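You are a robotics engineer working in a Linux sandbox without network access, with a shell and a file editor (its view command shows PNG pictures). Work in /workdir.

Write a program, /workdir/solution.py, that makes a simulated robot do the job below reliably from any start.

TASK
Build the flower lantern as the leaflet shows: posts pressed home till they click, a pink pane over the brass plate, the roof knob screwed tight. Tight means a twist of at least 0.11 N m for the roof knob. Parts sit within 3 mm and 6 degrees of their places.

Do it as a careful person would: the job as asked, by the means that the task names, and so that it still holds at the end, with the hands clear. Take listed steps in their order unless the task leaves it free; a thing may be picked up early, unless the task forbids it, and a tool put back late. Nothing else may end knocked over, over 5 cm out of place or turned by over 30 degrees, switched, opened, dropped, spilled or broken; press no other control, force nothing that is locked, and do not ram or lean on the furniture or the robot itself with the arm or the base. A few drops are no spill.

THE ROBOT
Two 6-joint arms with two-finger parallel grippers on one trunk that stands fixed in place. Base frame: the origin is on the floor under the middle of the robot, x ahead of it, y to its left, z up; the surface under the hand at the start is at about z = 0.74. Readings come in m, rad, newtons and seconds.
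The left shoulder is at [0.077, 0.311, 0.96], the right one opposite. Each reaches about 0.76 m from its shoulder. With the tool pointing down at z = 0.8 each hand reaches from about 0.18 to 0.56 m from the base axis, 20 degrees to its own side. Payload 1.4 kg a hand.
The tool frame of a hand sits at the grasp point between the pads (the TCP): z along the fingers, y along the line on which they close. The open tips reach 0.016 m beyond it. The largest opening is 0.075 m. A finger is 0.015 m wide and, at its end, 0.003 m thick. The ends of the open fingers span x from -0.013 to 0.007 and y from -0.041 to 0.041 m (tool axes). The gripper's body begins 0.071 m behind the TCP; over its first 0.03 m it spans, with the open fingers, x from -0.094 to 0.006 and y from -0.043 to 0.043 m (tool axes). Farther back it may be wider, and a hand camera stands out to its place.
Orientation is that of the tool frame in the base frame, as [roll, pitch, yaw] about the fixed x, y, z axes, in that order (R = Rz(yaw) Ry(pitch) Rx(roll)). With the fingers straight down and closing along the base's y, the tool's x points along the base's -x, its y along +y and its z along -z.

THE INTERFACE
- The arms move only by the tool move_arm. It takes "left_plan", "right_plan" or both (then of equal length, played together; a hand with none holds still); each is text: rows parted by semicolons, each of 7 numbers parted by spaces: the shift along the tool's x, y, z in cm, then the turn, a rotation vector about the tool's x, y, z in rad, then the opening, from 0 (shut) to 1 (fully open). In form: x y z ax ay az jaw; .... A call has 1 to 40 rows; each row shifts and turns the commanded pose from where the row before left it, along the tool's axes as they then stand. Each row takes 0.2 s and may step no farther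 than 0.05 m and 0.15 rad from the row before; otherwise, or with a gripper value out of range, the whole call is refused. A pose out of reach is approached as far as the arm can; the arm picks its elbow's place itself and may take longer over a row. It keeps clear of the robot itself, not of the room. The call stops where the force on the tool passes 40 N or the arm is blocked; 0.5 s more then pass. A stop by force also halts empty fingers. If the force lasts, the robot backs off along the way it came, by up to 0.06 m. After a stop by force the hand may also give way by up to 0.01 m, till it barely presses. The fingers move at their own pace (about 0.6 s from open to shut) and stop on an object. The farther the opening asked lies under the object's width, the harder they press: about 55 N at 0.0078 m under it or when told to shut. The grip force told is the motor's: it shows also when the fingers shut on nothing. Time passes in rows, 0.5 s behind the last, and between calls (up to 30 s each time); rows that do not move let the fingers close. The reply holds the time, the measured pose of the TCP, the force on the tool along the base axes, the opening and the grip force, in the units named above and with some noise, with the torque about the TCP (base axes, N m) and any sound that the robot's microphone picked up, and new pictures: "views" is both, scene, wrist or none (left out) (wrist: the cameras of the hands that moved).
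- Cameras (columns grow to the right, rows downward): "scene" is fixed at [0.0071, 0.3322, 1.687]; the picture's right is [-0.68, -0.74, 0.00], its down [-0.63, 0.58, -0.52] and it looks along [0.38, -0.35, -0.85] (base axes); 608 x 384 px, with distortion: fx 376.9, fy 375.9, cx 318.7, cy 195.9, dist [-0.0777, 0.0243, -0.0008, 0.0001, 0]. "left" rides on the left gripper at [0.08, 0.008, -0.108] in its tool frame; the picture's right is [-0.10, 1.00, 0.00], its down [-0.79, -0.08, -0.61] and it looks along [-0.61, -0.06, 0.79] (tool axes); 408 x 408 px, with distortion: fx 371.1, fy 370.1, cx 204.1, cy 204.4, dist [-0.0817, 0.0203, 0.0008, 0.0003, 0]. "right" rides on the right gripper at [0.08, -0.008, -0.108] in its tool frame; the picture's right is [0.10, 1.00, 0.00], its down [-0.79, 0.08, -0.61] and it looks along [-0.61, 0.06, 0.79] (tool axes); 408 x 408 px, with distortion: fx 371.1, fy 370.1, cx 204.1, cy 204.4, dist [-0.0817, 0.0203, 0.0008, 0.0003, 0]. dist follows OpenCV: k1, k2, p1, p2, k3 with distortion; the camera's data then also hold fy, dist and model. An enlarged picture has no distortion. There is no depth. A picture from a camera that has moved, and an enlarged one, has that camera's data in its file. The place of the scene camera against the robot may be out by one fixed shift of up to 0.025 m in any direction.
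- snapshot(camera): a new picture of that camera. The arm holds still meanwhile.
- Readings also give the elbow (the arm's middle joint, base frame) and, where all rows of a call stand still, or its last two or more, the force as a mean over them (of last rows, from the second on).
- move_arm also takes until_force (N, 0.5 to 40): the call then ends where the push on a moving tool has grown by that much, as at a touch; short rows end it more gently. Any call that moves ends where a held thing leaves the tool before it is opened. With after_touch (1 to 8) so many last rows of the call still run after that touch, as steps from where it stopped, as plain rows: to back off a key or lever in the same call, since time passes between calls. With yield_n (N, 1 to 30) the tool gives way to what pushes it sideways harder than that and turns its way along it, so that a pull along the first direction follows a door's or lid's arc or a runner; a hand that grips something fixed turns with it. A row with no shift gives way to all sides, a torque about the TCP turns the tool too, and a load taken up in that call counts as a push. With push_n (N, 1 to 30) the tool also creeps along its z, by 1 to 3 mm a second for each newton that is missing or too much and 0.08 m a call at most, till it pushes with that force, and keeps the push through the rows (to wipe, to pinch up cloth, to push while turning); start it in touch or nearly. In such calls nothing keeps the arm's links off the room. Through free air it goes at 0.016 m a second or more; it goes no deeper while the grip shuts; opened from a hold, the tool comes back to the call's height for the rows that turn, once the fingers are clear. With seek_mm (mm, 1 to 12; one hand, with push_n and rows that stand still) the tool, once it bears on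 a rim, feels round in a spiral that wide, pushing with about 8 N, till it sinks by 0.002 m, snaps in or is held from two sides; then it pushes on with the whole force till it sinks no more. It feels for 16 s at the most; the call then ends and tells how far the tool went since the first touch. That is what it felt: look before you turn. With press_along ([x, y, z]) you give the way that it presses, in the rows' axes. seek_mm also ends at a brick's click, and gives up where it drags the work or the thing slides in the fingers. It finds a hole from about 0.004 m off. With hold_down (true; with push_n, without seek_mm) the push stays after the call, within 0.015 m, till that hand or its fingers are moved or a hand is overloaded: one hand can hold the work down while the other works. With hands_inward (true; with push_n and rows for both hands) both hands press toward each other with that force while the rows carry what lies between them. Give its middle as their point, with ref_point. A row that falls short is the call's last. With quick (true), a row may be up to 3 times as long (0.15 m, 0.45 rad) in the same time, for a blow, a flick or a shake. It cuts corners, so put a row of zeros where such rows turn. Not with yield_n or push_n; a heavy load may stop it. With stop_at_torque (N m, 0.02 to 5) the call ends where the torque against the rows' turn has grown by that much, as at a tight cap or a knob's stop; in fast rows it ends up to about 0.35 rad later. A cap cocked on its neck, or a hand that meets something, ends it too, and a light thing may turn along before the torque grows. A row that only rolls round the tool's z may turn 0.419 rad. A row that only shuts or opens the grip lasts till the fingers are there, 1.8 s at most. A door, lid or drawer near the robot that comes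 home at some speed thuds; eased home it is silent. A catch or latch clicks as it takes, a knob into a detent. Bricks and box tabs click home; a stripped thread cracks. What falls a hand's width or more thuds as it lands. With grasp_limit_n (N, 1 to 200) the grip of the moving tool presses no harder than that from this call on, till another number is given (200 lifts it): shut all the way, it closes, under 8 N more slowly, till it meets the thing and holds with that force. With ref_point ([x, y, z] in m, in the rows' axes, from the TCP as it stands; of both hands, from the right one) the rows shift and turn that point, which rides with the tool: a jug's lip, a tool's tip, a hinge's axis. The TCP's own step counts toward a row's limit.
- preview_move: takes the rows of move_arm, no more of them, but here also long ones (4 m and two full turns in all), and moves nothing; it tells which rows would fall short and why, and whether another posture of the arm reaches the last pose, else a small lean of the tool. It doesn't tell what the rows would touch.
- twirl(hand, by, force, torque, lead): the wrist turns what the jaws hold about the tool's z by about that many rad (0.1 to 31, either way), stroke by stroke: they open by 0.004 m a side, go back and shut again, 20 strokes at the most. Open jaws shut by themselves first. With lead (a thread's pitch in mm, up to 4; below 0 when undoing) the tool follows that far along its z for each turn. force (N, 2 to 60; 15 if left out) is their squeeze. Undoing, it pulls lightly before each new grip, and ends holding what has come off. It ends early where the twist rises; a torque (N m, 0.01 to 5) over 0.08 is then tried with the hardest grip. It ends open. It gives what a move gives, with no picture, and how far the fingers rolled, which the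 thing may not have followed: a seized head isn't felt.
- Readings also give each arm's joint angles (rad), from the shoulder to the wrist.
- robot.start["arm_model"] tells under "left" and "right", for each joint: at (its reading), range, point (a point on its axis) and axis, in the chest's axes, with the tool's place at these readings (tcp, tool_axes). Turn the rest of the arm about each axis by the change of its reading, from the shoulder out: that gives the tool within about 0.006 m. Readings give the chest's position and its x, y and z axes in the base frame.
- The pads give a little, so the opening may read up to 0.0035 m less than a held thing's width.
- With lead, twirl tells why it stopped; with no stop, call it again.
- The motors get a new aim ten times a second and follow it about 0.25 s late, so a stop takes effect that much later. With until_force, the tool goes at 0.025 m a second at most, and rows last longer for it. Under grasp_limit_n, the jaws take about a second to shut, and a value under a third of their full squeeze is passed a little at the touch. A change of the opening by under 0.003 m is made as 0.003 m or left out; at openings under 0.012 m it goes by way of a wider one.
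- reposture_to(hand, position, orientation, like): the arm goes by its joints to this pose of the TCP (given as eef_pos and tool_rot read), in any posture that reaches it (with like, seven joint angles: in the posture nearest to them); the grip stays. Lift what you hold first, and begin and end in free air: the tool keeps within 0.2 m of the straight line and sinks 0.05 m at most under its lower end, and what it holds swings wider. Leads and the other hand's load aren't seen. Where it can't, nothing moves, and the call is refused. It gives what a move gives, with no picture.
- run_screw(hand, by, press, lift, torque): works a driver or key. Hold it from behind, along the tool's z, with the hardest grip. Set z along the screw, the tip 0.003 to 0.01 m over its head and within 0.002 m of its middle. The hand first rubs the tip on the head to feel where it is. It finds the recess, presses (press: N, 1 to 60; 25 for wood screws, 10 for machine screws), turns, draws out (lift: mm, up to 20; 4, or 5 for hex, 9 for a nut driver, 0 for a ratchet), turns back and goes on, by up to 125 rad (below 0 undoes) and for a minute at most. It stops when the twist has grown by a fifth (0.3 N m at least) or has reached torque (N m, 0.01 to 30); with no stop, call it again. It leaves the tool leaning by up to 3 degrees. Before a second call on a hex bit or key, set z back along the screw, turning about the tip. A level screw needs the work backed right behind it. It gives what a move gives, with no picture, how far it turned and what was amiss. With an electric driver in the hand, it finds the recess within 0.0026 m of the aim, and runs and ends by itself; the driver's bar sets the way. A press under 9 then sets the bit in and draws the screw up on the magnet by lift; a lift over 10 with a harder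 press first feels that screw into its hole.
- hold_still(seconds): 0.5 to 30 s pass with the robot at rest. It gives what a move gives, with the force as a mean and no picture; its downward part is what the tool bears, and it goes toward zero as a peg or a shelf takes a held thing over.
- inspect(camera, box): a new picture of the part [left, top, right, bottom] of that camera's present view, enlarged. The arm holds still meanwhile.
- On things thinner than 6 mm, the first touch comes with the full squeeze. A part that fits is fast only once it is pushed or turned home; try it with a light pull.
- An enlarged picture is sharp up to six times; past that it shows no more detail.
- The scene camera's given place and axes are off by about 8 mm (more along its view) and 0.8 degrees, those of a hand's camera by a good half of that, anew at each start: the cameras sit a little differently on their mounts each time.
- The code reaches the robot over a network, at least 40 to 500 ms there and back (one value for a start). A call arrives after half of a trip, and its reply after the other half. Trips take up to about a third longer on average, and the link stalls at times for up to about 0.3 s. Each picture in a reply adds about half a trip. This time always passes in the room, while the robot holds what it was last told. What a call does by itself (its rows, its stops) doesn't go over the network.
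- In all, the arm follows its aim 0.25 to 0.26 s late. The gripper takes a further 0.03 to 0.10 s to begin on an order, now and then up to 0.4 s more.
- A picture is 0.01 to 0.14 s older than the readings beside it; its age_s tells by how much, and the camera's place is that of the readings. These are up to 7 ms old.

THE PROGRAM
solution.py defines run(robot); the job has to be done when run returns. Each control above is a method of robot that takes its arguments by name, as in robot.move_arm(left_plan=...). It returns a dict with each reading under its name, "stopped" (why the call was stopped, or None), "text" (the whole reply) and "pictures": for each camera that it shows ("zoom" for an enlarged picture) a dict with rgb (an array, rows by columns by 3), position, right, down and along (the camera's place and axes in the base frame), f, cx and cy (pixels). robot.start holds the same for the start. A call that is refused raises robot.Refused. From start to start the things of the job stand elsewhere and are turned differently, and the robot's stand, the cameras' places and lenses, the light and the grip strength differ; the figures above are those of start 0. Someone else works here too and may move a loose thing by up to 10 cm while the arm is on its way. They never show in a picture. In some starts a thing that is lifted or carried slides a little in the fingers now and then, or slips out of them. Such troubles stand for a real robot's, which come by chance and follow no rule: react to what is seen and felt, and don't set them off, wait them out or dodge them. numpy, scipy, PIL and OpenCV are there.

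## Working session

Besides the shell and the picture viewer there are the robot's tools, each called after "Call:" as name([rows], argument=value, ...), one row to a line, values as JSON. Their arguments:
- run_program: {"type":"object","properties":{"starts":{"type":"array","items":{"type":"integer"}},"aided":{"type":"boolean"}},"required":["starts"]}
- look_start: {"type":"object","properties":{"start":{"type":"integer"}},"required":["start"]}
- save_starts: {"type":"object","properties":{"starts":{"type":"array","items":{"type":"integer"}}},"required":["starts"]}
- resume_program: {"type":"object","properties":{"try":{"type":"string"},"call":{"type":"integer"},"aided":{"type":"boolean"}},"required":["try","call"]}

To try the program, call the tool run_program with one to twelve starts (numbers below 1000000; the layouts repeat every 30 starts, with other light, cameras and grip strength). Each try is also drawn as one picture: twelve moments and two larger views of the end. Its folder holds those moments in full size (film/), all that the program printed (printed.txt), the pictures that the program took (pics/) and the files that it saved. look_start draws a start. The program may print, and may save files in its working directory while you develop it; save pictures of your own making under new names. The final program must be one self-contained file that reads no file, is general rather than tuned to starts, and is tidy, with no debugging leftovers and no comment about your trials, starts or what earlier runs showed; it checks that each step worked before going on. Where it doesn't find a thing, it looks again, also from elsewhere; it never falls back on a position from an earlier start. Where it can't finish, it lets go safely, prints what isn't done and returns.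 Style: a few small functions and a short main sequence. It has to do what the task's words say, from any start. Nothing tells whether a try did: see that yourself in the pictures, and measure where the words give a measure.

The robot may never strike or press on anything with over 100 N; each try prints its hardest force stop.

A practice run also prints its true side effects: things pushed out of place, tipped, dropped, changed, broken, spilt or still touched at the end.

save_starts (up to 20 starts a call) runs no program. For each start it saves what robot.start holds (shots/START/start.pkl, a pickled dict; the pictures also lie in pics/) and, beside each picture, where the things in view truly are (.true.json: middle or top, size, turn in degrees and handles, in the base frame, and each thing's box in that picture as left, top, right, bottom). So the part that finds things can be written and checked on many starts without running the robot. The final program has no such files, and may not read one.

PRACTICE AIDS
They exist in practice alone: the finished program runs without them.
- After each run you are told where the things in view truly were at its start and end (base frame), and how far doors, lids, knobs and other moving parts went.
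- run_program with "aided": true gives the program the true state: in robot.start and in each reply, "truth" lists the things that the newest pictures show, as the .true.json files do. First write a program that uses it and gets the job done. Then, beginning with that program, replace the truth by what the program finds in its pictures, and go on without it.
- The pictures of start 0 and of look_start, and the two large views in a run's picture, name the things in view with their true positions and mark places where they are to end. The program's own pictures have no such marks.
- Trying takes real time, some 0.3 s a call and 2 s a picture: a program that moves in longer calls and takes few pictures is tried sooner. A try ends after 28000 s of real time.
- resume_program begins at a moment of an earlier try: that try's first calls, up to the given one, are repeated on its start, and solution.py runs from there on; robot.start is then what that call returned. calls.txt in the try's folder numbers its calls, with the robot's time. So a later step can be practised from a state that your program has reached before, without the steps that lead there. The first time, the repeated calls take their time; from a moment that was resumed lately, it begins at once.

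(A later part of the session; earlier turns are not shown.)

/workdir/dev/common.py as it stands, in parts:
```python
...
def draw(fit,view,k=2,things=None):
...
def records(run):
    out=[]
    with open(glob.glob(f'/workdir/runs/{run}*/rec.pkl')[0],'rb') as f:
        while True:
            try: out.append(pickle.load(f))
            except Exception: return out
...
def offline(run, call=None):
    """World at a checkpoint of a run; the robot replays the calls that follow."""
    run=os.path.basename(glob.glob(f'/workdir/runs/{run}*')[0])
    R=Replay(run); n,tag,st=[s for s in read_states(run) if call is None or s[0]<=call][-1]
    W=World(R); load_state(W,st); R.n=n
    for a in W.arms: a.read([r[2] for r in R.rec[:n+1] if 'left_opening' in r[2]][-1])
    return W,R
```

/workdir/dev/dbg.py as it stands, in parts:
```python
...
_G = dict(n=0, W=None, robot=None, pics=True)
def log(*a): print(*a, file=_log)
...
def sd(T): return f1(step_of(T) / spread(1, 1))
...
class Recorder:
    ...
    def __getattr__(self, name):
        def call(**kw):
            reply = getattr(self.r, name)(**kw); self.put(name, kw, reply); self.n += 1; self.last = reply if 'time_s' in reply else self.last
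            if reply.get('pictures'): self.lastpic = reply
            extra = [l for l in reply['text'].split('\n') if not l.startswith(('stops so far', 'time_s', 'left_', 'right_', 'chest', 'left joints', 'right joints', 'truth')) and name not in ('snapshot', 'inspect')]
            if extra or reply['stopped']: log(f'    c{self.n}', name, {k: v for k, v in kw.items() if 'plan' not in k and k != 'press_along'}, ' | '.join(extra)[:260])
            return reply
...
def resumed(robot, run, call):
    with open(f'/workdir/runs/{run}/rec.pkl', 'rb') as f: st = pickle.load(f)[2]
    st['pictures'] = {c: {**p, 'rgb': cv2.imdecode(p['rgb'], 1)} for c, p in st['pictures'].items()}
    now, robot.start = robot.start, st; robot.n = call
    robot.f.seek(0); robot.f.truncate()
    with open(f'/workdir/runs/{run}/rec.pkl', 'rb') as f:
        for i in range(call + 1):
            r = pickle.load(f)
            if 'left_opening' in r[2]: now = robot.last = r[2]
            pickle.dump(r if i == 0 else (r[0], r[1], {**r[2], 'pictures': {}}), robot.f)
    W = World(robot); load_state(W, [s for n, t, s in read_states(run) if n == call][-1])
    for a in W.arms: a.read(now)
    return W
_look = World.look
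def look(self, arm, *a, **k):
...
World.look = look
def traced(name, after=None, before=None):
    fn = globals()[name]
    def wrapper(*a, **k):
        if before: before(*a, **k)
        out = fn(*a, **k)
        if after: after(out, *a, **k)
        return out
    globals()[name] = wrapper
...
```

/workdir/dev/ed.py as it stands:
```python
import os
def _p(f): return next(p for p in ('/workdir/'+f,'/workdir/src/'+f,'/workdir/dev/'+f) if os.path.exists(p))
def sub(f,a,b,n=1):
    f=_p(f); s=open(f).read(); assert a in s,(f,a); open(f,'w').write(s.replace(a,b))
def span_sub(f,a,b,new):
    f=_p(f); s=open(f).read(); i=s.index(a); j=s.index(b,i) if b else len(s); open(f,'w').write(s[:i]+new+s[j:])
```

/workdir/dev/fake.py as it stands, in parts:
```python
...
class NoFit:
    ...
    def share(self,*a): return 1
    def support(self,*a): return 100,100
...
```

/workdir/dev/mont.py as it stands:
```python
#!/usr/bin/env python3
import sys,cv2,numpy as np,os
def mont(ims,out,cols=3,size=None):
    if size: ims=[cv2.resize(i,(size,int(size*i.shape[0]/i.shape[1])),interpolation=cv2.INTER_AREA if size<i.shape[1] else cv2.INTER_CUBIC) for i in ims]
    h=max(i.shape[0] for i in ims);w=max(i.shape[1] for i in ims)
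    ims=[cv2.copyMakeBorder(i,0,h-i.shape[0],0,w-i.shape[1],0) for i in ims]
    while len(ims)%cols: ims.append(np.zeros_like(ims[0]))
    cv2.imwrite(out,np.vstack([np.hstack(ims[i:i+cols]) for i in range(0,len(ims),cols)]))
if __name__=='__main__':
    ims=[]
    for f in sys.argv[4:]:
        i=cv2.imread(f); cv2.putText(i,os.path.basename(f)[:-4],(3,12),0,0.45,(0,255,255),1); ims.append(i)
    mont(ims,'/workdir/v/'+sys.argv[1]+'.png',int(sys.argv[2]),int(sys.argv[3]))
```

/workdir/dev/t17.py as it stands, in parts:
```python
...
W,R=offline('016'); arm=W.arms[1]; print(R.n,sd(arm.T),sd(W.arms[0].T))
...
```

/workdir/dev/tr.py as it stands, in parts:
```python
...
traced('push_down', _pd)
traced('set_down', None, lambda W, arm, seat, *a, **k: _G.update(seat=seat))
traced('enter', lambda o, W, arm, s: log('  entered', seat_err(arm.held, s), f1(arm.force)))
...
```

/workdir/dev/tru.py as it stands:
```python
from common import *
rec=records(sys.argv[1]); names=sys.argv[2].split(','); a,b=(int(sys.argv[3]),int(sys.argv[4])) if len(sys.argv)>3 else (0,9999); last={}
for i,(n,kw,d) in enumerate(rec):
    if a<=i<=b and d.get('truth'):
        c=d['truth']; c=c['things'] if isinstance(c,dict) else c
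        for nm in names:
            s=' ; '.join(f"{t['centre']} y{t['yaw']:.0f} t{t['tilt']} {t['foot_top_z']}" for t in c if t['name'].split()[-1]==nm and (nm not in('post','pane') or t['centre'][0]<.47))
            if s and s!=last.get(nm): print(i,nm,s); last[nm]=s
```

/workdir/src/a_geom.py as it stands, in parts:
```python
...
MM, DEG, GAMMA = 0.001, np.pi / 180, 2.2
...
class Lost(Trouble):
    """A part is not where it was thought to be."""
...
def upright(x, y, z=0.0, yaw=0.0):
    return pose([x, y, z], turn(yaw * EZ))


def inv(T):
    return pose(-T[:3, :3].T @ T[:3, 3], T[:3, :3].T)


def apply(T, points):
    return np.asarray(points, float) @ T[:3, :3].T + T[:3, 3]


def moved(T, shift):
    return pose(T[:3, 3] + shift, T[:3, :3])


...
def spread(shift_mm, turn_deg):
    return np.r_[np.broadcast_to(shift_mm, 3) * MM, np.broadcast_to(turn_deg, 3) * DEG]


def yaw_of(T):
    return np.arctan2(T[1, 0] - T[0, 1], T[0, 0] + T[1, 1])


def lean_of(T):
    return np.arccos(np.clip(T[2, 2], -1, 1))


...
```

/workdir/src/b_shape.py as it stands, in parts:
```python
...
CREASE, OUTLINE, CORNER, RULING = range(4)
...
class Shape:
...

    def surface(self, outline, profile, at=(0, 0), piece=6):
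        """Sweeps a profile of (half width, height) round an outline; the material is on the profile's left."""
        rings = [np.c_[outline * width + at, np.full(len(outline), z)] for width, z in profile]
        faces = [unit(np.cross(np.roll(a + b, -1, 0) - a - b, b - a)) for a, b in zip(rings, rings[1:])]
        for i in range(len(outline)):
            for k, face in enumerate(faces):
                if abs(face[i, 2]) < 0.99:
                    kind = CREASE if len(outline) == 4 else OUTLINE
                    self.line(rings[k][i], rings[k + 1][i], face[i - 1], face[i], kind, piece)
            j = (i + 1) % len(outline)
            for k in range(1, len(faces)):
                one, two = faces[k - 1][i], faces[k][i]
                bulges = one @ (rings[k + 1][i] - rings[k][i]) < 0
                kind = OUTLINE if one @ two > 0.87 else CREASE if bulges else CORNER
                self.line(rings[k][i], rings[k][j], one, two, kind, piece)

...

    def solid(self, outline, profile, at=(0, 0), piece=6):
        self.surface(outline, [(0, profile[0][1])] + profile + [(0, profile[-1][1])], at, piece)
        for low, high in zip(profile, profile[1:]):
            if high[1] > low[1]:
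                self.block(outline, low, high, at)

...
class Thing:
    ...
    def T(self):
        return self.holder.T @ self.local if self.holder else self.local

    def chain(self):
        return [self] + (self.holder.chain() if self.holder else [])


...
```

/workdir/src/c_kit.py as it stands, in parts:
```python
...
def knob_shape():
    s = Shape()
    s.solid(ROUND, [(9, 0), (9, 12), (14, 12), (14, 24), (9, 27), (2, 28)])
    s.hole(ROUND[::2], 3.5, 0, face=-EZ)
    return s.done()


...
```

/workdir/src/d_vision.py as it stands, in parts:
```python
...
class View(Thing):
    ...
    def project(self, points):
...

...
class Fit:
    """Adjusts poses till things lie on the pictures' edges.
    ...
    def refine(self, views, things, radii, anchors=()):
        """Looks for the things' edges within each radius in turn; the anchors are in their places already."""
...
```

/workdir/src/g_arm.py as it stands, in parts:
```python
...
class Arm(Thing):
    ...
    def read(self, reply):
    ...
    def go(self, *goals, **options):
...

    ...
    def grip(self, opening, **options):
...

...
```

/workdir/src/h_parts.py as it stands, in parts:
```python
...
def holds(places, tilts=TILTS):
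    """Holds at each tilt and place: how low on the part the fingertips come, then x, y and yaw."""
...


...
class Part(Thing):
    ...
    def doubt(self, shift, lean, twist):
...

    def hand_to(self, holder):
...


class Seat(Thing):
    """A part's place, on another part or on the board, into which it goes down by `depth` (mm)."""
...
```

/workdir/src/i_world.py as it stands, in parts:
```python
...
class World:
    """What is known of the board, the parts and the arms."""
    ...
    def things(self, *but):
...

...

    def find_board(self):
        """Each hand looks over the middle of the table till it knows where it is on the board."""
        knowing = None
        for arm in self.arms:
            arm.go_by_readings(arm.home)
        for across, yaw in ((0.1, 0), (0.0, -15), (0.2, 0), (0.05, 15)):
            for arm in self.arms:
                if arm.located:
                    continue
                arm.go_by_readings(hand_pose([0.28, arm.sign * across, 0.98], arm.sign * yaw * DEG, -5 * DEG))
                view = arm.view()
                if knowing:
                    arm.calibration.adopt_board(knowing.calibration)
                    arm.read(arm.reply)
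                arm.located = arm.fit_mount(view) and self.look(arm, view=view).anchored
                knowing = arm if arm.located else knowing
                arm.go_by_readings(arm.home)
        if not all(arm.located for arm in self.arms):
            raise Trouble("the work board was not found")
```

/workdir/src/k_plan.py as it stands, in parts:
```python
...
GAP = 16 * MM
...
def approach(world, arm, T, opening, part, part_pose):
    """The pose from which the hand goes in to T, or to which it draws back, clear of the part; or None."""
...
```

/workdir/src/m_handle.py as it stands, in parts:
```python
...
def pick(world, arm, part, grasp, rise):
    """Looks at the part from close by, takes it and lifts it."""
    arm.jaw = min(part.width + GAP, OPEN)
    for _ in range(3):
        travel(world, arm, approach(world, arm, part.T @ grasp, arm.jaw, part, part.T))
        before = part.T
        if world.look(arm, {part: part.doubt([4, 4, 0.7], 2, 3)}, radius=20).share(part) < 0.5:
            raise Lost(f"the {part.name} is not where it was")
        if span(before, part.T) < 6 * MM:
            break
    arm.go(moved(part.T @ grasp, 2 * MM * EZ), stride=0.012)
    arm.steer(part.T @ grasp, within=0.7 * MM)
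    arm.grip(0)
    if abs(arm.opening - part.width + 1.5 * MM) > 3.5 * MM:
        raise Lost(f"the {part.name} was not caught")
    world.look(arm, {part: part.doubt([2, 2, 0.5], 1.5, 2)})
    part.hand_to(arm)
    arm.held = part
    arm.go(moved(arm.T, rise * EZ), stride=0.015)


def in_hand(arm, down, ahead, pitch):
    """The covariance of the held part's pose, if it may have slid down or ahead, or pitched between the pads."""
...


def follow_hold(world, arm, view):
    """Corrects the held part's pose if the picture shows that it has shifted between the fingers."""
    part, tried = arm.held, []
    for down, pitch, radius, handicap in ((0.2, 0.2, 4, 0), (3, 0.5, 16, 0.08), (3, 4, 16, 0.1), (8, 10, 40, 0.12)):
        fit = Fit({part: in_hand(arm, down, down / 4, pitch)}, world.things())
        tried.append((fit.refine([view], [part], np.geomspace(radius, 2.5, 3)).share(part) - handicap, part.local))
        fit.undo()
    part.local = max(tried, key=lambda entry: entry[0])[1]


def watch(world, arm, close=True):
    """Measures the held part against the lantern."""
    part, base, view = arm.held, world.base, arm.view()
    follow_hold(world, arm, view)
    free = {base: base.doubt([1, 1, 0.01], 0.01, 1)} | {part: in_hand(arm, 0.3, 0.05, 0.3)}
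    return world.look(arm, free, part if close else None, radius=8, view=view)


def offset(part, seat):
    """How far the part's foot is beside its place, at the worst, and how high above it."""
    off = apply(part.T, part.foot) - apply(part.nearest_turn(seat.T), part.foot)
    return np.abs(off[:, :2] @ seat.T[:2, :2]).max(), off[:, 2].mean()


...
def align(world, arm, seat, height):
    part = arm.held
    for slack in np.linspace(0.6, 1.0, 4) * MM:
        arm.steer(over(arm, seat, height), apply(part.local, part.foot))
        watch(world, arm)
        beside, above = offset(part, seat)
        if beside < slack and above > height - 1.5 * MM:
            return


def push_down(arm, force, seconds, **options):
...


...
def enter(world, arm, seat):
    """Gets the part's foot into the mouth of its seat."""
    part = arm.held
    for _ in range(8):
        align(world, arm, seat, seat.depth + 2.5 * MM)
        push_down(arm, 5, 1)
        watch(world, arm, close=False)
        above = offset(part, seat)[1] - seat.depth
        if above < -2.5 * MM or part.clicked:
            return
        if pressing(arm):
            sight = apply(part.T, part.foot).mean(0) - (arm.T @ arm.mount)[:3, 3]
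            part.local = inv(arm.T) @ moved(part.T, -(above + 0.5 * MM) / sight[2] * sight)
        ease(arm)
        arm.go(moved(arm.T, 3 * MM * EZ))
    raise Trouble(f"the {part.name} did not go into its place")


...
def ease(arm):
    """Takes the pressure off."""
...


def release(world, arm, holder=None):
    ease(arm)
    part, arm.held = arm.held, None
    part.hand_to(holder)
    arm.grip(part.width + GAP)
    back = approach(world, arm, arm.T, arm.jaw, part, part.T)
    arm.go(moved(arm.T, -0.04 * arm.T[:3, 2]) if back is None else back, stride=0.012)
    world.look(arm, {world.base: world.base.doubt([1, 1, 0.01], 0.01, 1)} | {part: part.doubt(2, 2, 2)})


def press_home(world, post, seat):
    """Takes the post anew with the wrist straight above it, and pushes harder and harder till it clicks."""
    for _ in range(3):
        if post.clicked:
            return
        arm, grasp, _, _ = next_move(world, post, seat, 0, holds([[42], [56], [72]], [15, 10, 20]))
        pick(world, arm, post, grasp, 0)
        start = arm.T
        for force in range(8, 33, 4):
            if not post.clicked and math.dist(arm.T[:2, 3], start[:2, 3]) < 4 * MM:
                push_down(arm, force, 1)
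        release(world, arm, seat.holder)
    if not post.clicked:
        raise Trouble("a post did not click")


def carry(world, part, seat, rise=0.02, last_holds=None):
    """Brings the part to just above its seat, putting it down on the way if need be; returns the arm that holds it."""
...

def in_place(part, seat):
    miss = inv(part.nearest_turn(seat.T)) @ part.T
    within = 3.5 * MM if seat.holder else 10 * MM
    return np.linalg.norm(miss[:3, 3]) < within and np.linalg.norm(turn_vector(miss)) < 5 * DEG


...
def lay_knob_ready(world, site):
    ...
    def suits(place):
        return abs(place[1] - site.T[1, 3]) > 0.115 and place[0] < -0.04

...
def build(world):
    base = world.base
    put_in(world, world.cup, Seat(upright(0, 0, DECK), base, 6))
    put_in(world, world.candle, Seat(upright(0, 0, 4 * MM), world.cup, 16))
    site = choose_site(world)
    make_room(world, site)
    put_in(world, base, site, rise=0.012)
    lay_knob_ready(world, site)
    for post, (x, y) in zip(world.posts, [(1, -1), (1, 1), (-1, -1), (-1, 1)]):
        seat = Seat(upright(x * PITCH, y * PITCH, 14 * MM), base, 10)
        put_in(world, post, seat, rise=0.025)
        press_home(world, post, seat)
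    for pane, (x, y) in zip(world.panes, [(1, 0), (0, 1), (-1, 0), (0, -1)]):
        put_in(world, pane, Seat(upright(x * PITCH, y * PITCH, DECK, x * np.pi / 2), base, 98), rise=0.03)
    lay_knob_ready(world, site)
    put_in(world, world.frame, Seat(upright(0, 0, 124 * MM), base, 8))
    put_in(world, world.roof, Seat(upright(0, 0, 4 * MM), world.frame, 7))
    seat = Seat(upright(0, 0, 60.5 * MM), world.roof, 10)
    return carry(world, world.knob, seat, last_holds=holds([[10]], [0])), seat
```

View /workdir/v/a.png

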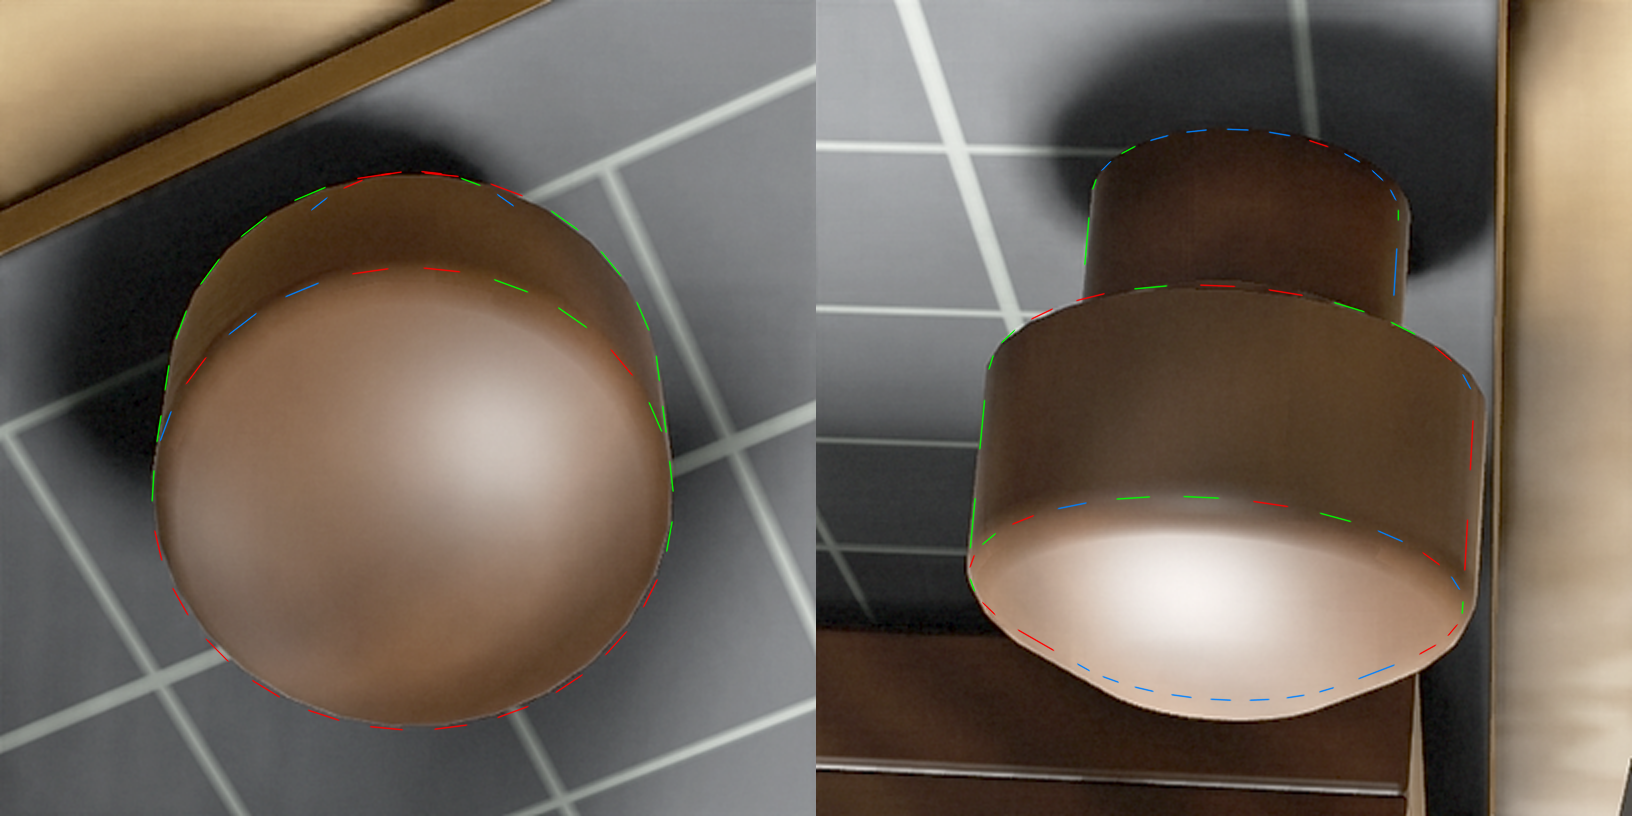

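```bash
cd /workdir/dev; python3 - <<'E'
from ed import *
sub('c_kit.py','[(9, 0), (9, 12), (14, 12), (14, 24), (9, 27), (2, 28)]','[(9, 0), (9, 10), (14, 12.3), (14, 23.7), (8.5, 28)]')
sub('i_world.py','    def find_board(self):','''    def settle(self, views, part, guesses):
        """Fits the part from each guess (pose, doubt, search radius, handicap); keeps the best and returns its score."""
        tried = []
        for part.local, doubt, radius, handicap in guesses:
            fit = Fit({part: doubt}, self.things()).refine(views, [part], np.geomspace(radius, 2.5, 3))
            tried.append((fit.share(part) - handicap, part.local))
        score, part.local = max(tried, key=lambda entry: entry[0])
        return score

    def find_board(self):''')
span_sub('m_handle.py','def follow_hold(','def offset(','''def follow_hold(world, arm, view):
    """Corrects the held part's pose if the picture shows that it has shifted between the fingers."""
    slips = (0.2, 0.2, 4, 0), (3, 0.5, 16, 0.08), (3, 4, 16, 0.1), (8, 10, 40, 0.12)
    world.settle([view], arm.held, [(arm.held.local, in_hand(arm, down, down / 4, pitch), radius, handicap)
                                    for down, pitch, radius, handicap in slips])


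def shiftable(world, seat):
    """How far the lantern, and the part that the seat is on, may have shifted since the last look."""
    free = {part: part.doubt([0.5, 0.5, 0.1], 0.05, 0.5) for part in seat.chain()[1:2]}
    return free | {world.base: world.base.doubt([1, 1, 0.01], 0.01, 1)}


def watch(world, arm, seat, close=True):
    """Measures the held part against the lantern."""
    part, view = arm.held, arm.view()
    follow_hold(world, arm, view)
    free = shiftable(world, seat) | {part: in_hand(arm, 0.3, 0.05, 0.3)}
    return world.look(arm, free, part if close else None, radius=8, view=view)


''')
sub('m_handle.py','watch(world, arm)\n','watch(world, arm, seat)\n')
sub('m_handle.py','''        watch(world, arm, close=False)
        if target''','''        watch(world, arm, target, close=False)
        if target''')
sub('m_handle.py','watch(world, arm, close=False)','watch(world, arm, seat, close=False)')
span_sub('m_handle.py','def release(','def press_home(','''def let_go(world, arm):
    ease(arm)
    part, arm.held = arm.held, None
    part.hand_to(None)
    arm.grip(part.width + GAP)
    back = approach(world, arm, arm.T, arm.jaw, part, part.T)
    arm.go(moved(arm.T, -0.04 * arm.T[:3, 2]) if back is None else back, stride=0.012)


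def release(world, arm, seat):
    """Lets go, draws back and sees how the part stands."""
    part = arm.held
    let_go(world, arm)
    view = world.look(arm, shiftable(world, seat), radius=8).view
    part.hand_to(seat.holder)
    beside = inv(seat.T) @ part.T
    level = seat.local @ upright(*beside[:2, 3], 0, yaw_of(beside)) if lean_of(seat.T) < 10 * DEG else part.local
    guesses = [(level, part.doubt([2, 2, 0.1], 0.1, 2), 12, 0), (part.local, part.doubt(3, 3, 3), 12, 0.12)]
    if world.settle([view], part, guesses) < 0.35:
        raise Lost(f"the {part.name} is not where it was put")


''')
sub('m_handle.py','release(world, arm, seat.holder)','release(world, arm, seat)')
sub('m_handle.py','''        if world.look(arm, {part: part.doubt([4, 4, 0.7], 2, 3)}, radius=20).share(part) < 0.5:
''','''        guesses = [(part.local @ upright(x * MM, y * MM), part.doubt([3, 3, 0.5], 1.5, 3), 12, 0)
                   for x, y in ((0, 0), (0, 3), (0, -3), (4, 0), (-4, 0))]
        if world.settle([world.look(arm).view], part, guesses) < 0.35:
''')
sub('m_handle.py','''    seat = Seat(upright(0, 0, 60.5 * MM), world.roof, 10)
    return carry(world, world.knob, seat, last_holds=holds([[10]], [0])), seat
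''','''    screw_on(world, Seat(upright(0, 0, 61.6 * MM), world.roof, 8.4))
''')
sub('m_handle.py','''def in_place(''','''def screw_on(world, seat):
    arm = carry(world, world.knob, seat, last_holds=holds([[12]], [0]))
    align(world, arm, seat, seat.depth + 2.5 * MM)
    push_down(arm, 4, 1.6)
    watch(world, arm, seat)
    for _ in range(8):
        arm.read(arm.robot.twirl(hand=arm.side, by=6.3, torque=0.15, lead=1.25))
        world.look(arm, shiftable(world, seat))


def in_place(''')
sub('m_handle.py','> 0.115 and','> 0.15 and')
sub('tr.py',"traced('set_down', None, lambda W, arm, seat, *a, **k: _G.update(seat=seat))","traced('carry', None, lambda W, p, seat, *a, **k: _G.update(seat=seat))\ntraced('set_down', None, lambda W, arm, seat, *a, **k: _G.update(seat=seat))")
sub('dbg.py','def traced(','''_settle = World.settle
def settle(self, views, part, guesses):
    a = part.T; s = _settle(self, views, part, guesses)
    if not isinstance(part.holder, Arm): log('  settled', part.name, f'{s:.2f}', sd(inv(a) @ part.T))
    return s
World.settle = settle
def traced(''')
sub('dbg.py',"    for a in W.arms: a.read(now)\n","    for a in W.arms: a.read(now)\n    if W.base.holder is None: W.base.local = upright(*W.base.T[:2, 3], 0, yaw_of(W.base.T))\n")
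E
sed -i "s/' | '.join(extra)\[:260\]/' | '.join(extra)[:600 if name == 'twirl' else 200]/" dbg.py
./build.py dbg.py tr.py x7.py "RESUME=('025_start23',461)"
```

```text
(no output)
```

Call:
resume_program(try="025_start23", call=461, aided=true)

```text
start 23: the program ran to its end; ended at 823 s after 99 calls; force stops 0; side effects: lantern knob is still touched; picture: runs/030_start23/film.png
truly, at the start (base frame, m): candle cup middle [0.399, 0.12, 0.758], turned -45.0 degrees; battery candle middle [0.464, 0.259, 0.778], turned -24.0 degrees; flower pane middle [0.536, -0.252, 0.797], turned 0.0 degrees; flower pane middle [0.536, -0.312, 0.797], turned 0.0 degrees; flower pane middle [0.536, -0.432, 0.797], turned 0.0 degrees; flower pane middle [0.536, -0.372, 0.797], turned 0.0 degrees; top frame middle [0.327, 0.248, 0.753], turned 6.0 degrees; lantern roof middle [0.327, -0.411, 0.783], turned -171.0 degrees; lantern post middle [0.553, 0.23, 0.807], turned -90.0 degrees; lantern post middle [0.553, 0.17, 0.807], turned -90.0 degrees; lantern post middle [0.553, 0.11, 0.807], turned -90.0 degrees; lantern post middle [0.553, 0.05, 0.807], turned -90.0 degrees; roof knob middle [0.312, -0.294, 0.762], turned 111.0 degrees; lantern base middle [0.493, -0.1, 0.763], turned -90.0 degrees; work board middle [0.448, -0.1, 0.753], turned -90.0 degrees
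truly, at the end (base frame, m): flower pane middle [0.415, -0.165, 0.821], turned 90.0 degrees; flower pane middle [0.371, -0.209, 0.821], turned 0.0 degrees; flower pane middle [0.325, -0.163, 0.821], turned 90.0 degrees; top frame middle [0.371, -0.163, 0.878], turned 90.0 degrees; lantern roof middle [0.372, -0.162, 0.911], turned 180.0 degrees; lantern post middle [0.325, -0.119, 0.821], turned -180.0 degrees; lantern post middle [0.325, -0.209, 0.821], turned -180.0 degrees; lantern post middle [0.415, -0.209, 0.821], turned -90.0 degrees; roof knob middle [0.372, -0.162, 0.958], turned 65.0 degrees; lantern base middle [0.37, -0.164, 0.763], turned -90.0 degrees; work board middle [0.448, -0.1, 0.753], turned -90.0 degrees; lantern leaflet middle [0.766, -0.167, 0.873], turned -86.0 degrees
```

```bash
cd /workdir; dev/lg 030 "== frame" 200 600| grep -v ' watch \| pick \| release '
```

```text
== frame c 478 t 648.4
  chose left  tilt 30.0 46.4,4.5,19.4 headings -84.0,0
  settled frame .85 .2,-.2,.1,.1,.1,.3
  picked .0279 -1.3,0,-.3,0,-.1,.1
  aligned .4,-.1,8.9,.3,-.6,-.1 1.5,-3.1,0
  pushed 5 .6,-.2,-.7,.1,-.4,.1 1.9,-3.2,3.0
  entered .5,.3,-.6,-.3,0,0 1.9,-3.2,3.0
  pushed 5 .7,.2,-1.0,-.3,0,0 3.2,-5.6,6.7
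  sunk .7,.2,-1.0,-.3,0,0 3.2,-5.6,6.7
  settled frame .83 -.2,.9,.7,.2,.1,-.2
  FINAL frame .4,1.0,.1,-.1,.1,-.1
== roof c 504 t 683.8
  chose right  tilt 10.0 1.6,0,61.0 headings 9.0,.4
  settled roof .82 .1,0,-.1,0,0,0
  picked .0269 .3,-.2,-.6,-.5,-.1,-.3
  aligned .1,.2,10.5,.1,-.1,-.2 -.4,-.5,-1.9
  pushed 5 0,.1,1.7,.1,0,-.2 .2,.4,.7
  entered 0,0,1.8,0,0,-.2 .2,.4,.7
  pushed 5 -.2,-.8,-.1,0,.1,-.2 -5.2,-1.3,1.1
  pushed 5 -.2,-.7,-.4,0,.3,-.2 -1.2,-1.2,4.7
  sunk -.2,-.7,-.4,0,.3,-.2 -1.2,-1.2,4.7
  settled roof .78 .2,.5,-.1,-.1,-.1,0
  FINAL roof -.3,-.3,0,-.1,0,-.2
  chose right  tilt 0 0,0,28.0 headings -15.1,120.2
  settled knob .41 .1,.6,-.1,.4,-.4,0
  picked .0262 .6,1.0,-1.0,.2,-.8,-.3
  aligned .3,.3,11.2,.1,0,0 -4.1,-2.2,-2.7
  pushed 4 1.0,.3,6.2,.1,-.2,0 1.8,1.0,5.2
  SHIFTED .2,.1,-1.1,-.1,.1,0
    c545 twirl {'hand': 'right', 'by': 6.3, 'torque': .15, 'lead': 1.25} fingers rolled: 3.543 | strokes: 5 | stopped: the arm has no room for the strokes
  n0545 screw_on r board 169/169  -.1,-.2,.1,-.1,-.2,-.2 | roof 102/129 -.1,.3,0,0,0,-.3 | base 0/0 .2,-1.2,0,0,0,-1.0
    c547 twirl {'hand': 'right', 'by': 6.3, 'torque': .15, 'lead': 1.25} fingers rolled: .052 | strokes: 3 | stopped: the arm has no room for the strokes
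  n0547 screw_on r board 169/171  .4,-.2,-.1,0,0,0 | roof 103/148 -.1,.1,0,0,0,.2 | base 0/0 .5,-.4,0,0,0,.6
    c549 twirl {'hand': 'right', 'by': 6.3, 'torque': .15, 'lead': 1.25} fingers rolled: 0 | strokes: 0 | stopped: the grip shut on nothing
  n0549 screw_on r board 164/166  -.8,.9,.1,-.1,-.1,.2 | roof 68/172 0,-.1,0,0,0,0 | base 0/0 0,.3,0,0,0,0
    c551 twirl {'hand': 'right', 'by': 6.3, 'torque': .15, 'lead': 1.25} fingers rolled: 0 | strokes: 0 | stopped: the jaws are shut, and hold nothing
  n0551 screw_on r board 162/168  -.4,.1,0,0,0,0 | roof 75/171 0,-.4,0,0,0,0 | base 0/0 0,1.5,0,0,0,-.1
    c553 twirl {'hand': 'right', 'by': 6.3, 'torque': .15, 'lead': 1.25} fingers rolled: 0 | strokes: 0 | stopped: the jaws are shut, and hold nothing
  n0553 screw_on r board 162/172  -.2,0,0,0,0,0 | roof 107/171 0,-.3,0,0,0,0 | base 0/0 0,1.0,0,0,0,.1
    c555 twirl {'hand': 'right', 'by': 6.3, 'torque': .15, 'lead': 1.25} fingers rolled: 0 | strokes: 0 | stopped: the jaws are shut, and hold nothing
  n0555 screw_on r board 162/172  -.1,0,0,0,0,0 | roof 108/171 0,0,0,0,0,0 | base 0/0 0,0,0,0,0,0
    c557 twirl {'hand': 'right', 'by': 6.3, 'torque': .15, 'lead': 1.25} fingers rolled: 0 | strokes: 0 | stopped: the jaws are shut, and hold nothing
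  n0557 screw_on r board 162/172  0,0,0,0,0,0 | roof 106/171 0,0,0,0,0,0 | base 0/0 0,0,0,0,0,0
    c559 twirl {'hand': 'right', 'by': 6.3, 'torque': .15, 'lead': 1.25} fingers rolled: 0 | strokes: 0 | stopped: the jaws are shut, and hold nothing
  n0559 screw_on r board 163/172  0,0,0,0,0,0 | roof 108/171 0,0,0,0,0,0 | base 0/0 0,0,0,0,0,0
END 560
```

```bash
cd /workdir/dev; python3 tru.py 030 knob,roof 538 560; python3 - <<'E'
from common import *
r=records('030')
for i in range(540,551):
    n,kw,d=r[i]
    if n not in('snapshot','inspect'): print(i,n,d['time_s'],d['right_eef_pos'],d['right_tool_rot'],d['right_joint angles'],d['right_opening'],d['right_moment'])
print(r[545][2]['text'][-400:]); print(r[0][2]['arm_model']['right']['range'])
E
python3 mont.py a 4 408 ../runs/030_start23/n0{538a,538b,542a,545a}.jpg ; ls ../runs/030_start23/ | grep n05[34] | tr '\n' ' '
```

```text
538 knob [0.37, -0.167, 0.965] y-89 t2 [0.95, 0.979]
538 roof [0.37, -0.164, 0.911] y-180 t0 [0.876, 0.946]
539 knob [0.371, -0.167, 0.965] y-89 t2 [0.95, 0.98]
540 knob [0.371, -0.166, 0.965] y-89 t2 [0.95, 0.98]
542 knob [0.371, -0.167, 0.96] y-89 t2 [0.945, 0.975]
545 knob [0.371, -0.165, 0.958] y68 t0 [0.944, 0.972]
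545 roof [0.371, -0.165, 0.911] y179 t0 [0.876, 0.946]
547 knob [0.372, -0.166, 0.958] y68 t0 [0.944, 0.972]
547 roof [0.372, -0.166, 0.911] y180 t0 [0.876, 0.946]
549 knob [0.372, -0.162, 0.958] y65 t0 [0.944, 0.972]
549 roof [0.372, -0.162, 0.911] y180 t0 [0.876, 0.946]
550 knob [0.372, -0.163, 0.958] y65 t0 [0.944, 0.972]
551 knob [0.372, -0.162, 0.958] y65 t0 [0.944, 0.972]
542 move_arm 751.5 [0.3725, -0.1722, 0.9686] [3.082, 0.045, -1.035] [0.497, 0.293, 0.0, 1.529, 1.381, 1.527, -1.613] 0.0262 [0.01, 0.01, 0.01]
545 twirl 783.3 [0.3709, -0.1723, 0.9677] [-3.058, -0.002, 1.342] [0.253, 0.223, 0.0, 1.628, 1.363, 1.531, 2.053] 0.0269 [-0.02, 0.01, 0.02]
547 twirl 807.8 [0.3706, -0.1775, 0.9677] [-3.039, -0.007, 1.318] [0.232, 0.225, 0.0, 1.628, 1.375, 1.517, 2.054] 0.0262 [-0.07, -0.06, -0.02]
549 twirl 809.1 [0.3665, -0.1827, 0.9674] [-3.03, 0.023, 1.319] [0.23, 0.225, 0.0, 1.627, 1.398, 1.539, 2.051] 0.0 [-0.08, 0.02, 0.01]
_wrist_force: [1.6, 1.8, 0.2]
right_moment: [-0.02, 0.01, 0.02]
right_opening: 0.0269
right_finger_force: 12.2
right_joint angles: [0.253, 0.223, 0.0, 1.628, 1.363, 1.531, 2.053]
right_elbow: [0.1359, -0.28, 1.2171]
chest position: [-0.0001, -0.0001, 0.9599]
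chest axes: [[1.0, 0.0, 0.0], [0.0, 1.0, 0.0], [0.0, 0.0, 1.0]]
fingers rolled: 3.543
strokes: 5
stopped: the arm has no room for the strokes
[[-2.58309, 3.01942], [-1.53589, 2.05949], [0.0, 0.0], [0.03491, 3.05433], [-1.53589, 1.53589], [0.03491, 3.10669], [-2.05949, 2.05949]]
n0532a.jpg n0536a.jpg n0540a.jpg n0540b.jpg n0543a.jpg n0543b.jpg n0545a.jpg n0547a.jpg n0549a.jpg [ WARN:0@0.008] global loadsave.cpp:275 findDecoder imread_('../runs/030_start23/n0538a.jpg'): can't open/read file: check file path/integrity
[ WARN:0@0.008] global loadsave.cpp:275 findDecoder imread_('../runs/030_start23/n0538b.jpg'): can't open/read file: check file path/integrity
[ WARN:0@0.008] global loadsave.cpp:275 findDecoder imread_('../runs/030_start23/n0542a.jpg'): can't open/read file: check file path/integrity
Traceback (most recent call last):
  File "/workdir/dev/mont.py", line 13, in <module>
    mont(ims,'/workdir/v/'+sys.argv[1]+'.png',int(sys.argv[2]),int(sys.argv[3]))
    ~~~~^^^^^^^^^^^^^^^^^^^^^^^^^^^^^^^^^^^^^^^^^^^^^^^^^^^^^^^^^^^^^^^^^^^^^^^^
  File "/workdir/dev/mont.py", line 4, in mont
    if size: ims=[cv2.resize(i,(size,int(size*i.shape[0]/i.shape[1])),interpolation=cv2.INTER_AREA if size<i.shape[1] else cv2.INTER_CUBIC) for i in ims]
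                                              ^^^^^^^
AttributeError: 'NoneType' object has no attribute 'shape'
```

View /workdir/runs/030_start23/film.png

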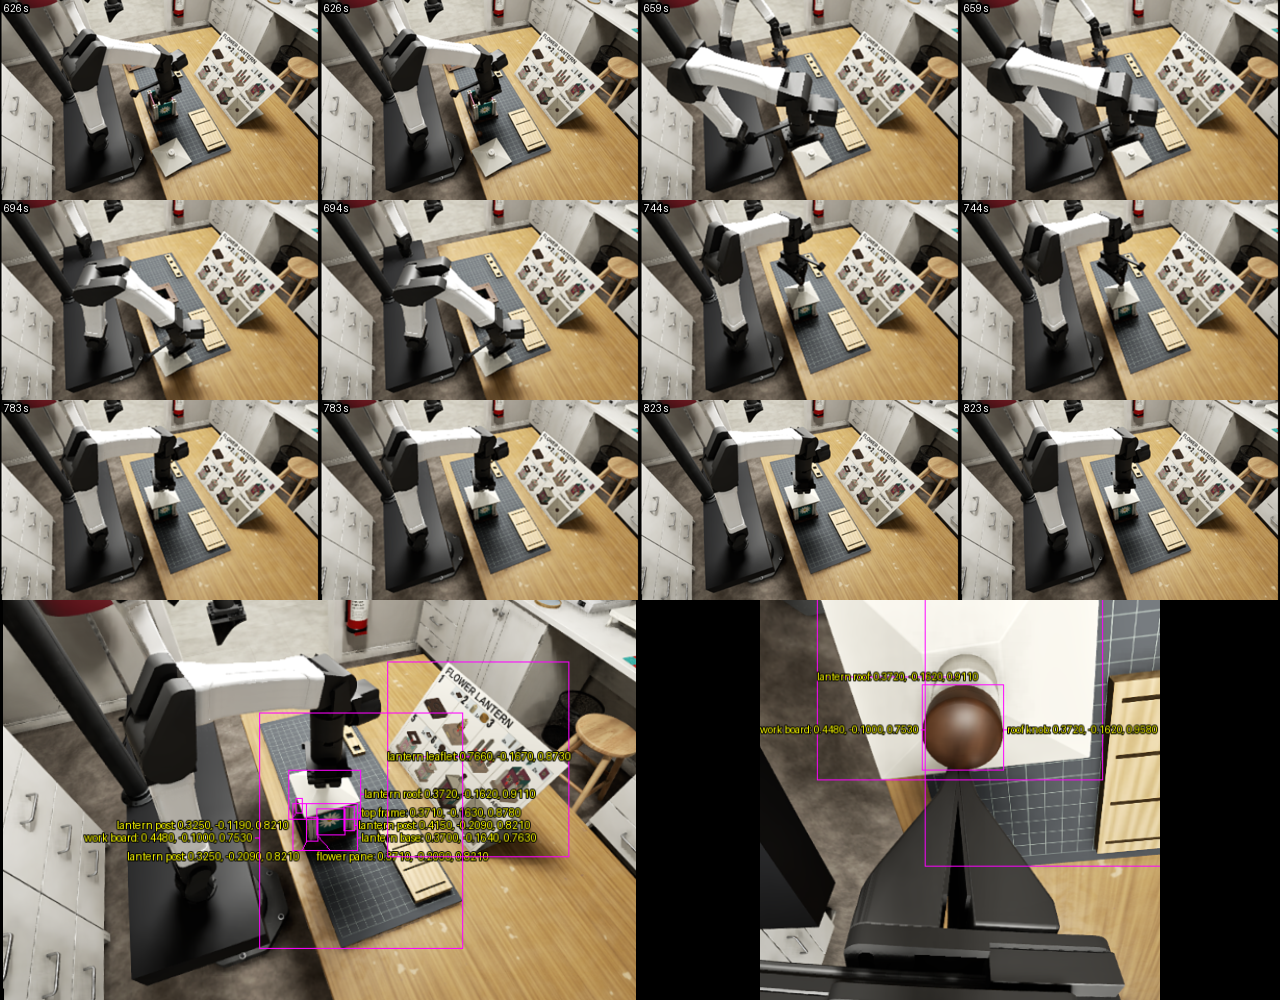

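```bash
cd /workdir/dev; ./lg 030 "== roof" 100 | grep -i "knob" | head -12; python3 mont.py a 4 408 ../runs/030_start23/n0{52[5-9]a,532a,540a,540b}.jpg;  python3 tru.py 030 knob 520 538
```

```text
  settled knob .41 .1,.6,-.1,.4,-.4,0
  n0532 pick r board 94/94  -.1,.5,-.1,0,0,0 | knob 16/48 -1.2,-.1,0,.1,-.9,0
  n0536 watch r board 168/168  -.5,-.6,-.1,.2,-.2,0 | roof 125/153 -.1,0,0,0,0,0 | base 0/11 .3,0,0,0,0,.1 | knob 16/57 0,0,0,0,0,0
  n0540 watch r board 159/159  .1,.2,-.1,0,0,0 | roof 166/208 0,0,0,0,0,0 | base 0/13 0,0,0,0,0,0 | knob 23/114 0,0,-.1,0,0,0
  n0543 watch r board 151/156  -.2,-.4,-.1,.1,-.1,-.1 | roof 152/203 0,0,0,0,0,0 | base 0/13 .1,0,0,0,0,0 | knob 26/110 0,0,-.1,0,.1,0
520 knob [0.403, -0.34, 0.762] y135 t0 [0.748, 0.776]
532 knob [0.403, -0.339, 0.762] y135 t0 [0.748, 0.776]
534 knob [0.402, -0.339, 0.78] y135 t0 [0.766, 0.794]
535 knob [0.37, -0.167, 0.971] y-89 t2 [0.956, 0.985]
537 knob [0.369, -0.167, 0.966] y-89 t2 [0.951, 0.981]
538 knob [0.37, -0.167, 0.965] y-89 t2 [0.95, 0.979]
```

View /workdir/v/a.png

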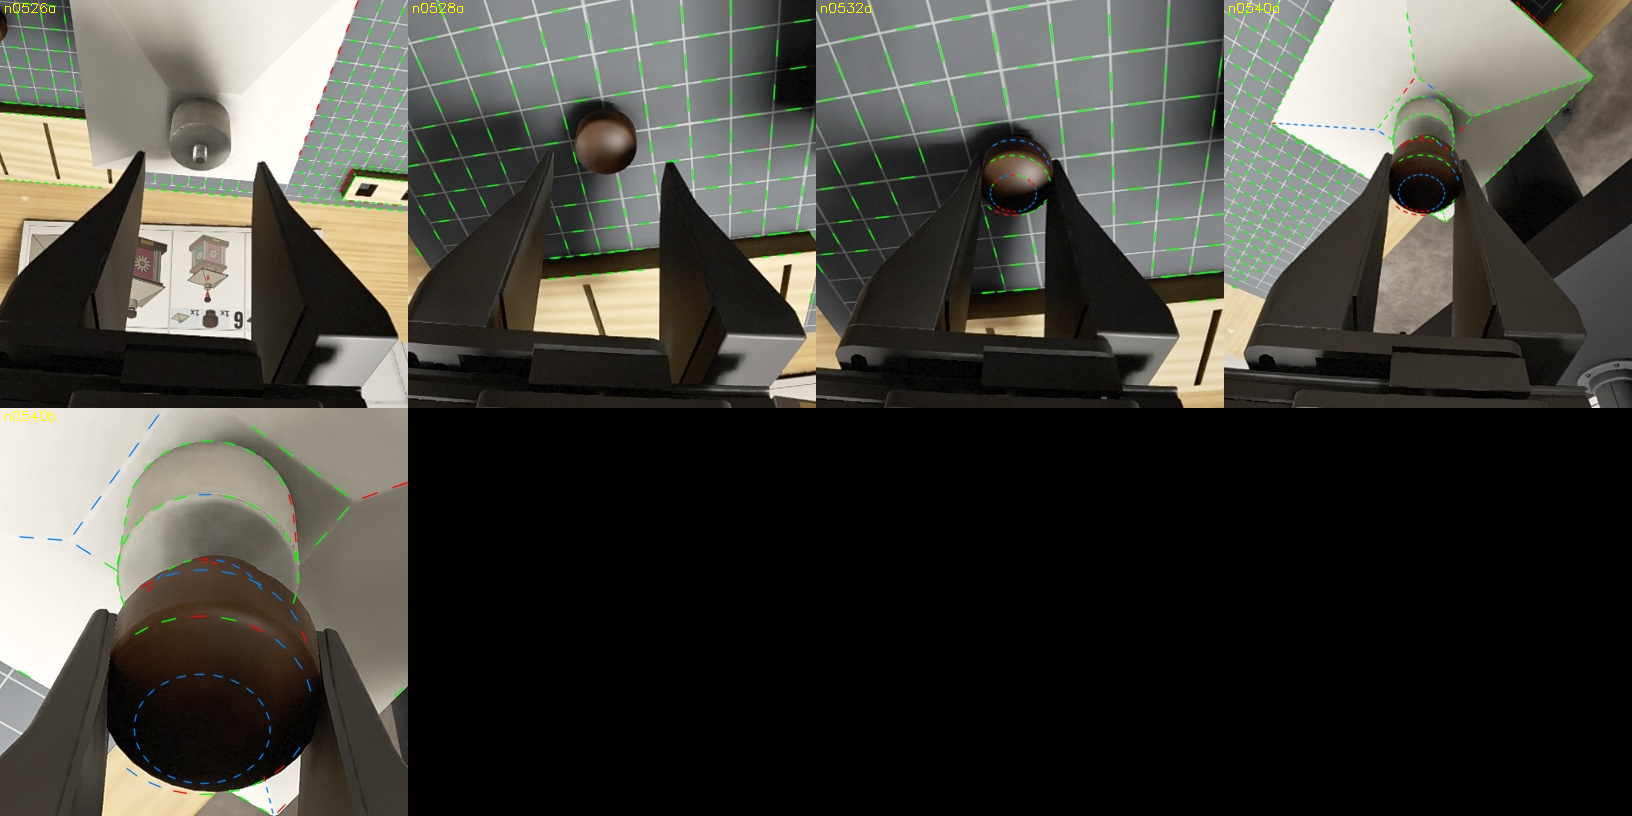

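```bash
cd /workdir/dev; python3 - <<'E'
from ed import *
sub('b_shape.py','''    def surface(self, outline, profile, at=(0, 0), piece=6):''','''    def surface(self, outline, profile, at=(0, 0), piece=6, smooth=False):''')
sub('b_shape.py','kind = OUTLINE if one @ two > 0.87 else','kind = OUTLINE if smooth or one @ two > 0.87 else')
sub('b_shape.py','''    def solid(self, outline, profile, at=(0, 0), piece=6):
        self.surface(outline, [(0, profile[0][1])] + profile + [(0, profile[-1][1])], at, piece)''','''    def solid(self, outline, profile, at=(0, 0), piece=6, smooth=False):
        self.surface(outline, [(0, profile[0][1])] + profile + [(0, profile[-1][1])], at, piece, smooth)''')
sub('c_kit.py','(8.5, 28)])','(8.5, 28)], piece=4, smooth=True)')
E
cat > t25.py <<'E'
from common import *
ims=[]
for run,c,tr in (('030',528,(-90,-239.5)),('030',532,(-90,-239.5)),('027',541,(-181,-194)),('029',38,(-181,-194))):
    W,R=offline(run,c); arm=W.arms[1]; k=W.knob; fit=W.look(arm)
    s=W.settle([fit.view],k,[(k.local@upright(x*MM,y*MM),k.doubt([3,3,.3],.5,3),12,0) for x,y in((0,0),(0,3),(0,-3),(4,0),(-4,0))])
    f=Fit({k:spread(.01,.01)},W.things()).refine([fit.view],[k],(3,)); print(s,f.support(k),sd(k.T),tr)
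    p=fit.view.project(apply(k.T,[0,0,.014])).astype(int)*4; ims.append(draw(f,fit.view,4)[p[1]-200:p[1]+200,p[0]-200:p[0]+200])
cv2.imwrite('/workdir/v/a.png',np.hstack(ims))
E
python3 t25.py
```

```text
0.696969696969697 (23, 30) -89.7,-240.6,-1.9,0.3,2.2,134.9 (-90, -239.5)
0.5263157894736842 (10, 16) -88.9,-239.6,-2.1,0.9,2.5,134.9 (-90, -239.5)
0.7321428571428571 (41, 53) -181.1,-194.8,-0.0,0.0,0.1,111.0 (-181, -194)
0.7692307692307693 (30, 36) -181.2,-193.9,-0.0,-0.0,0.0,111.0 (-181, -194)
```

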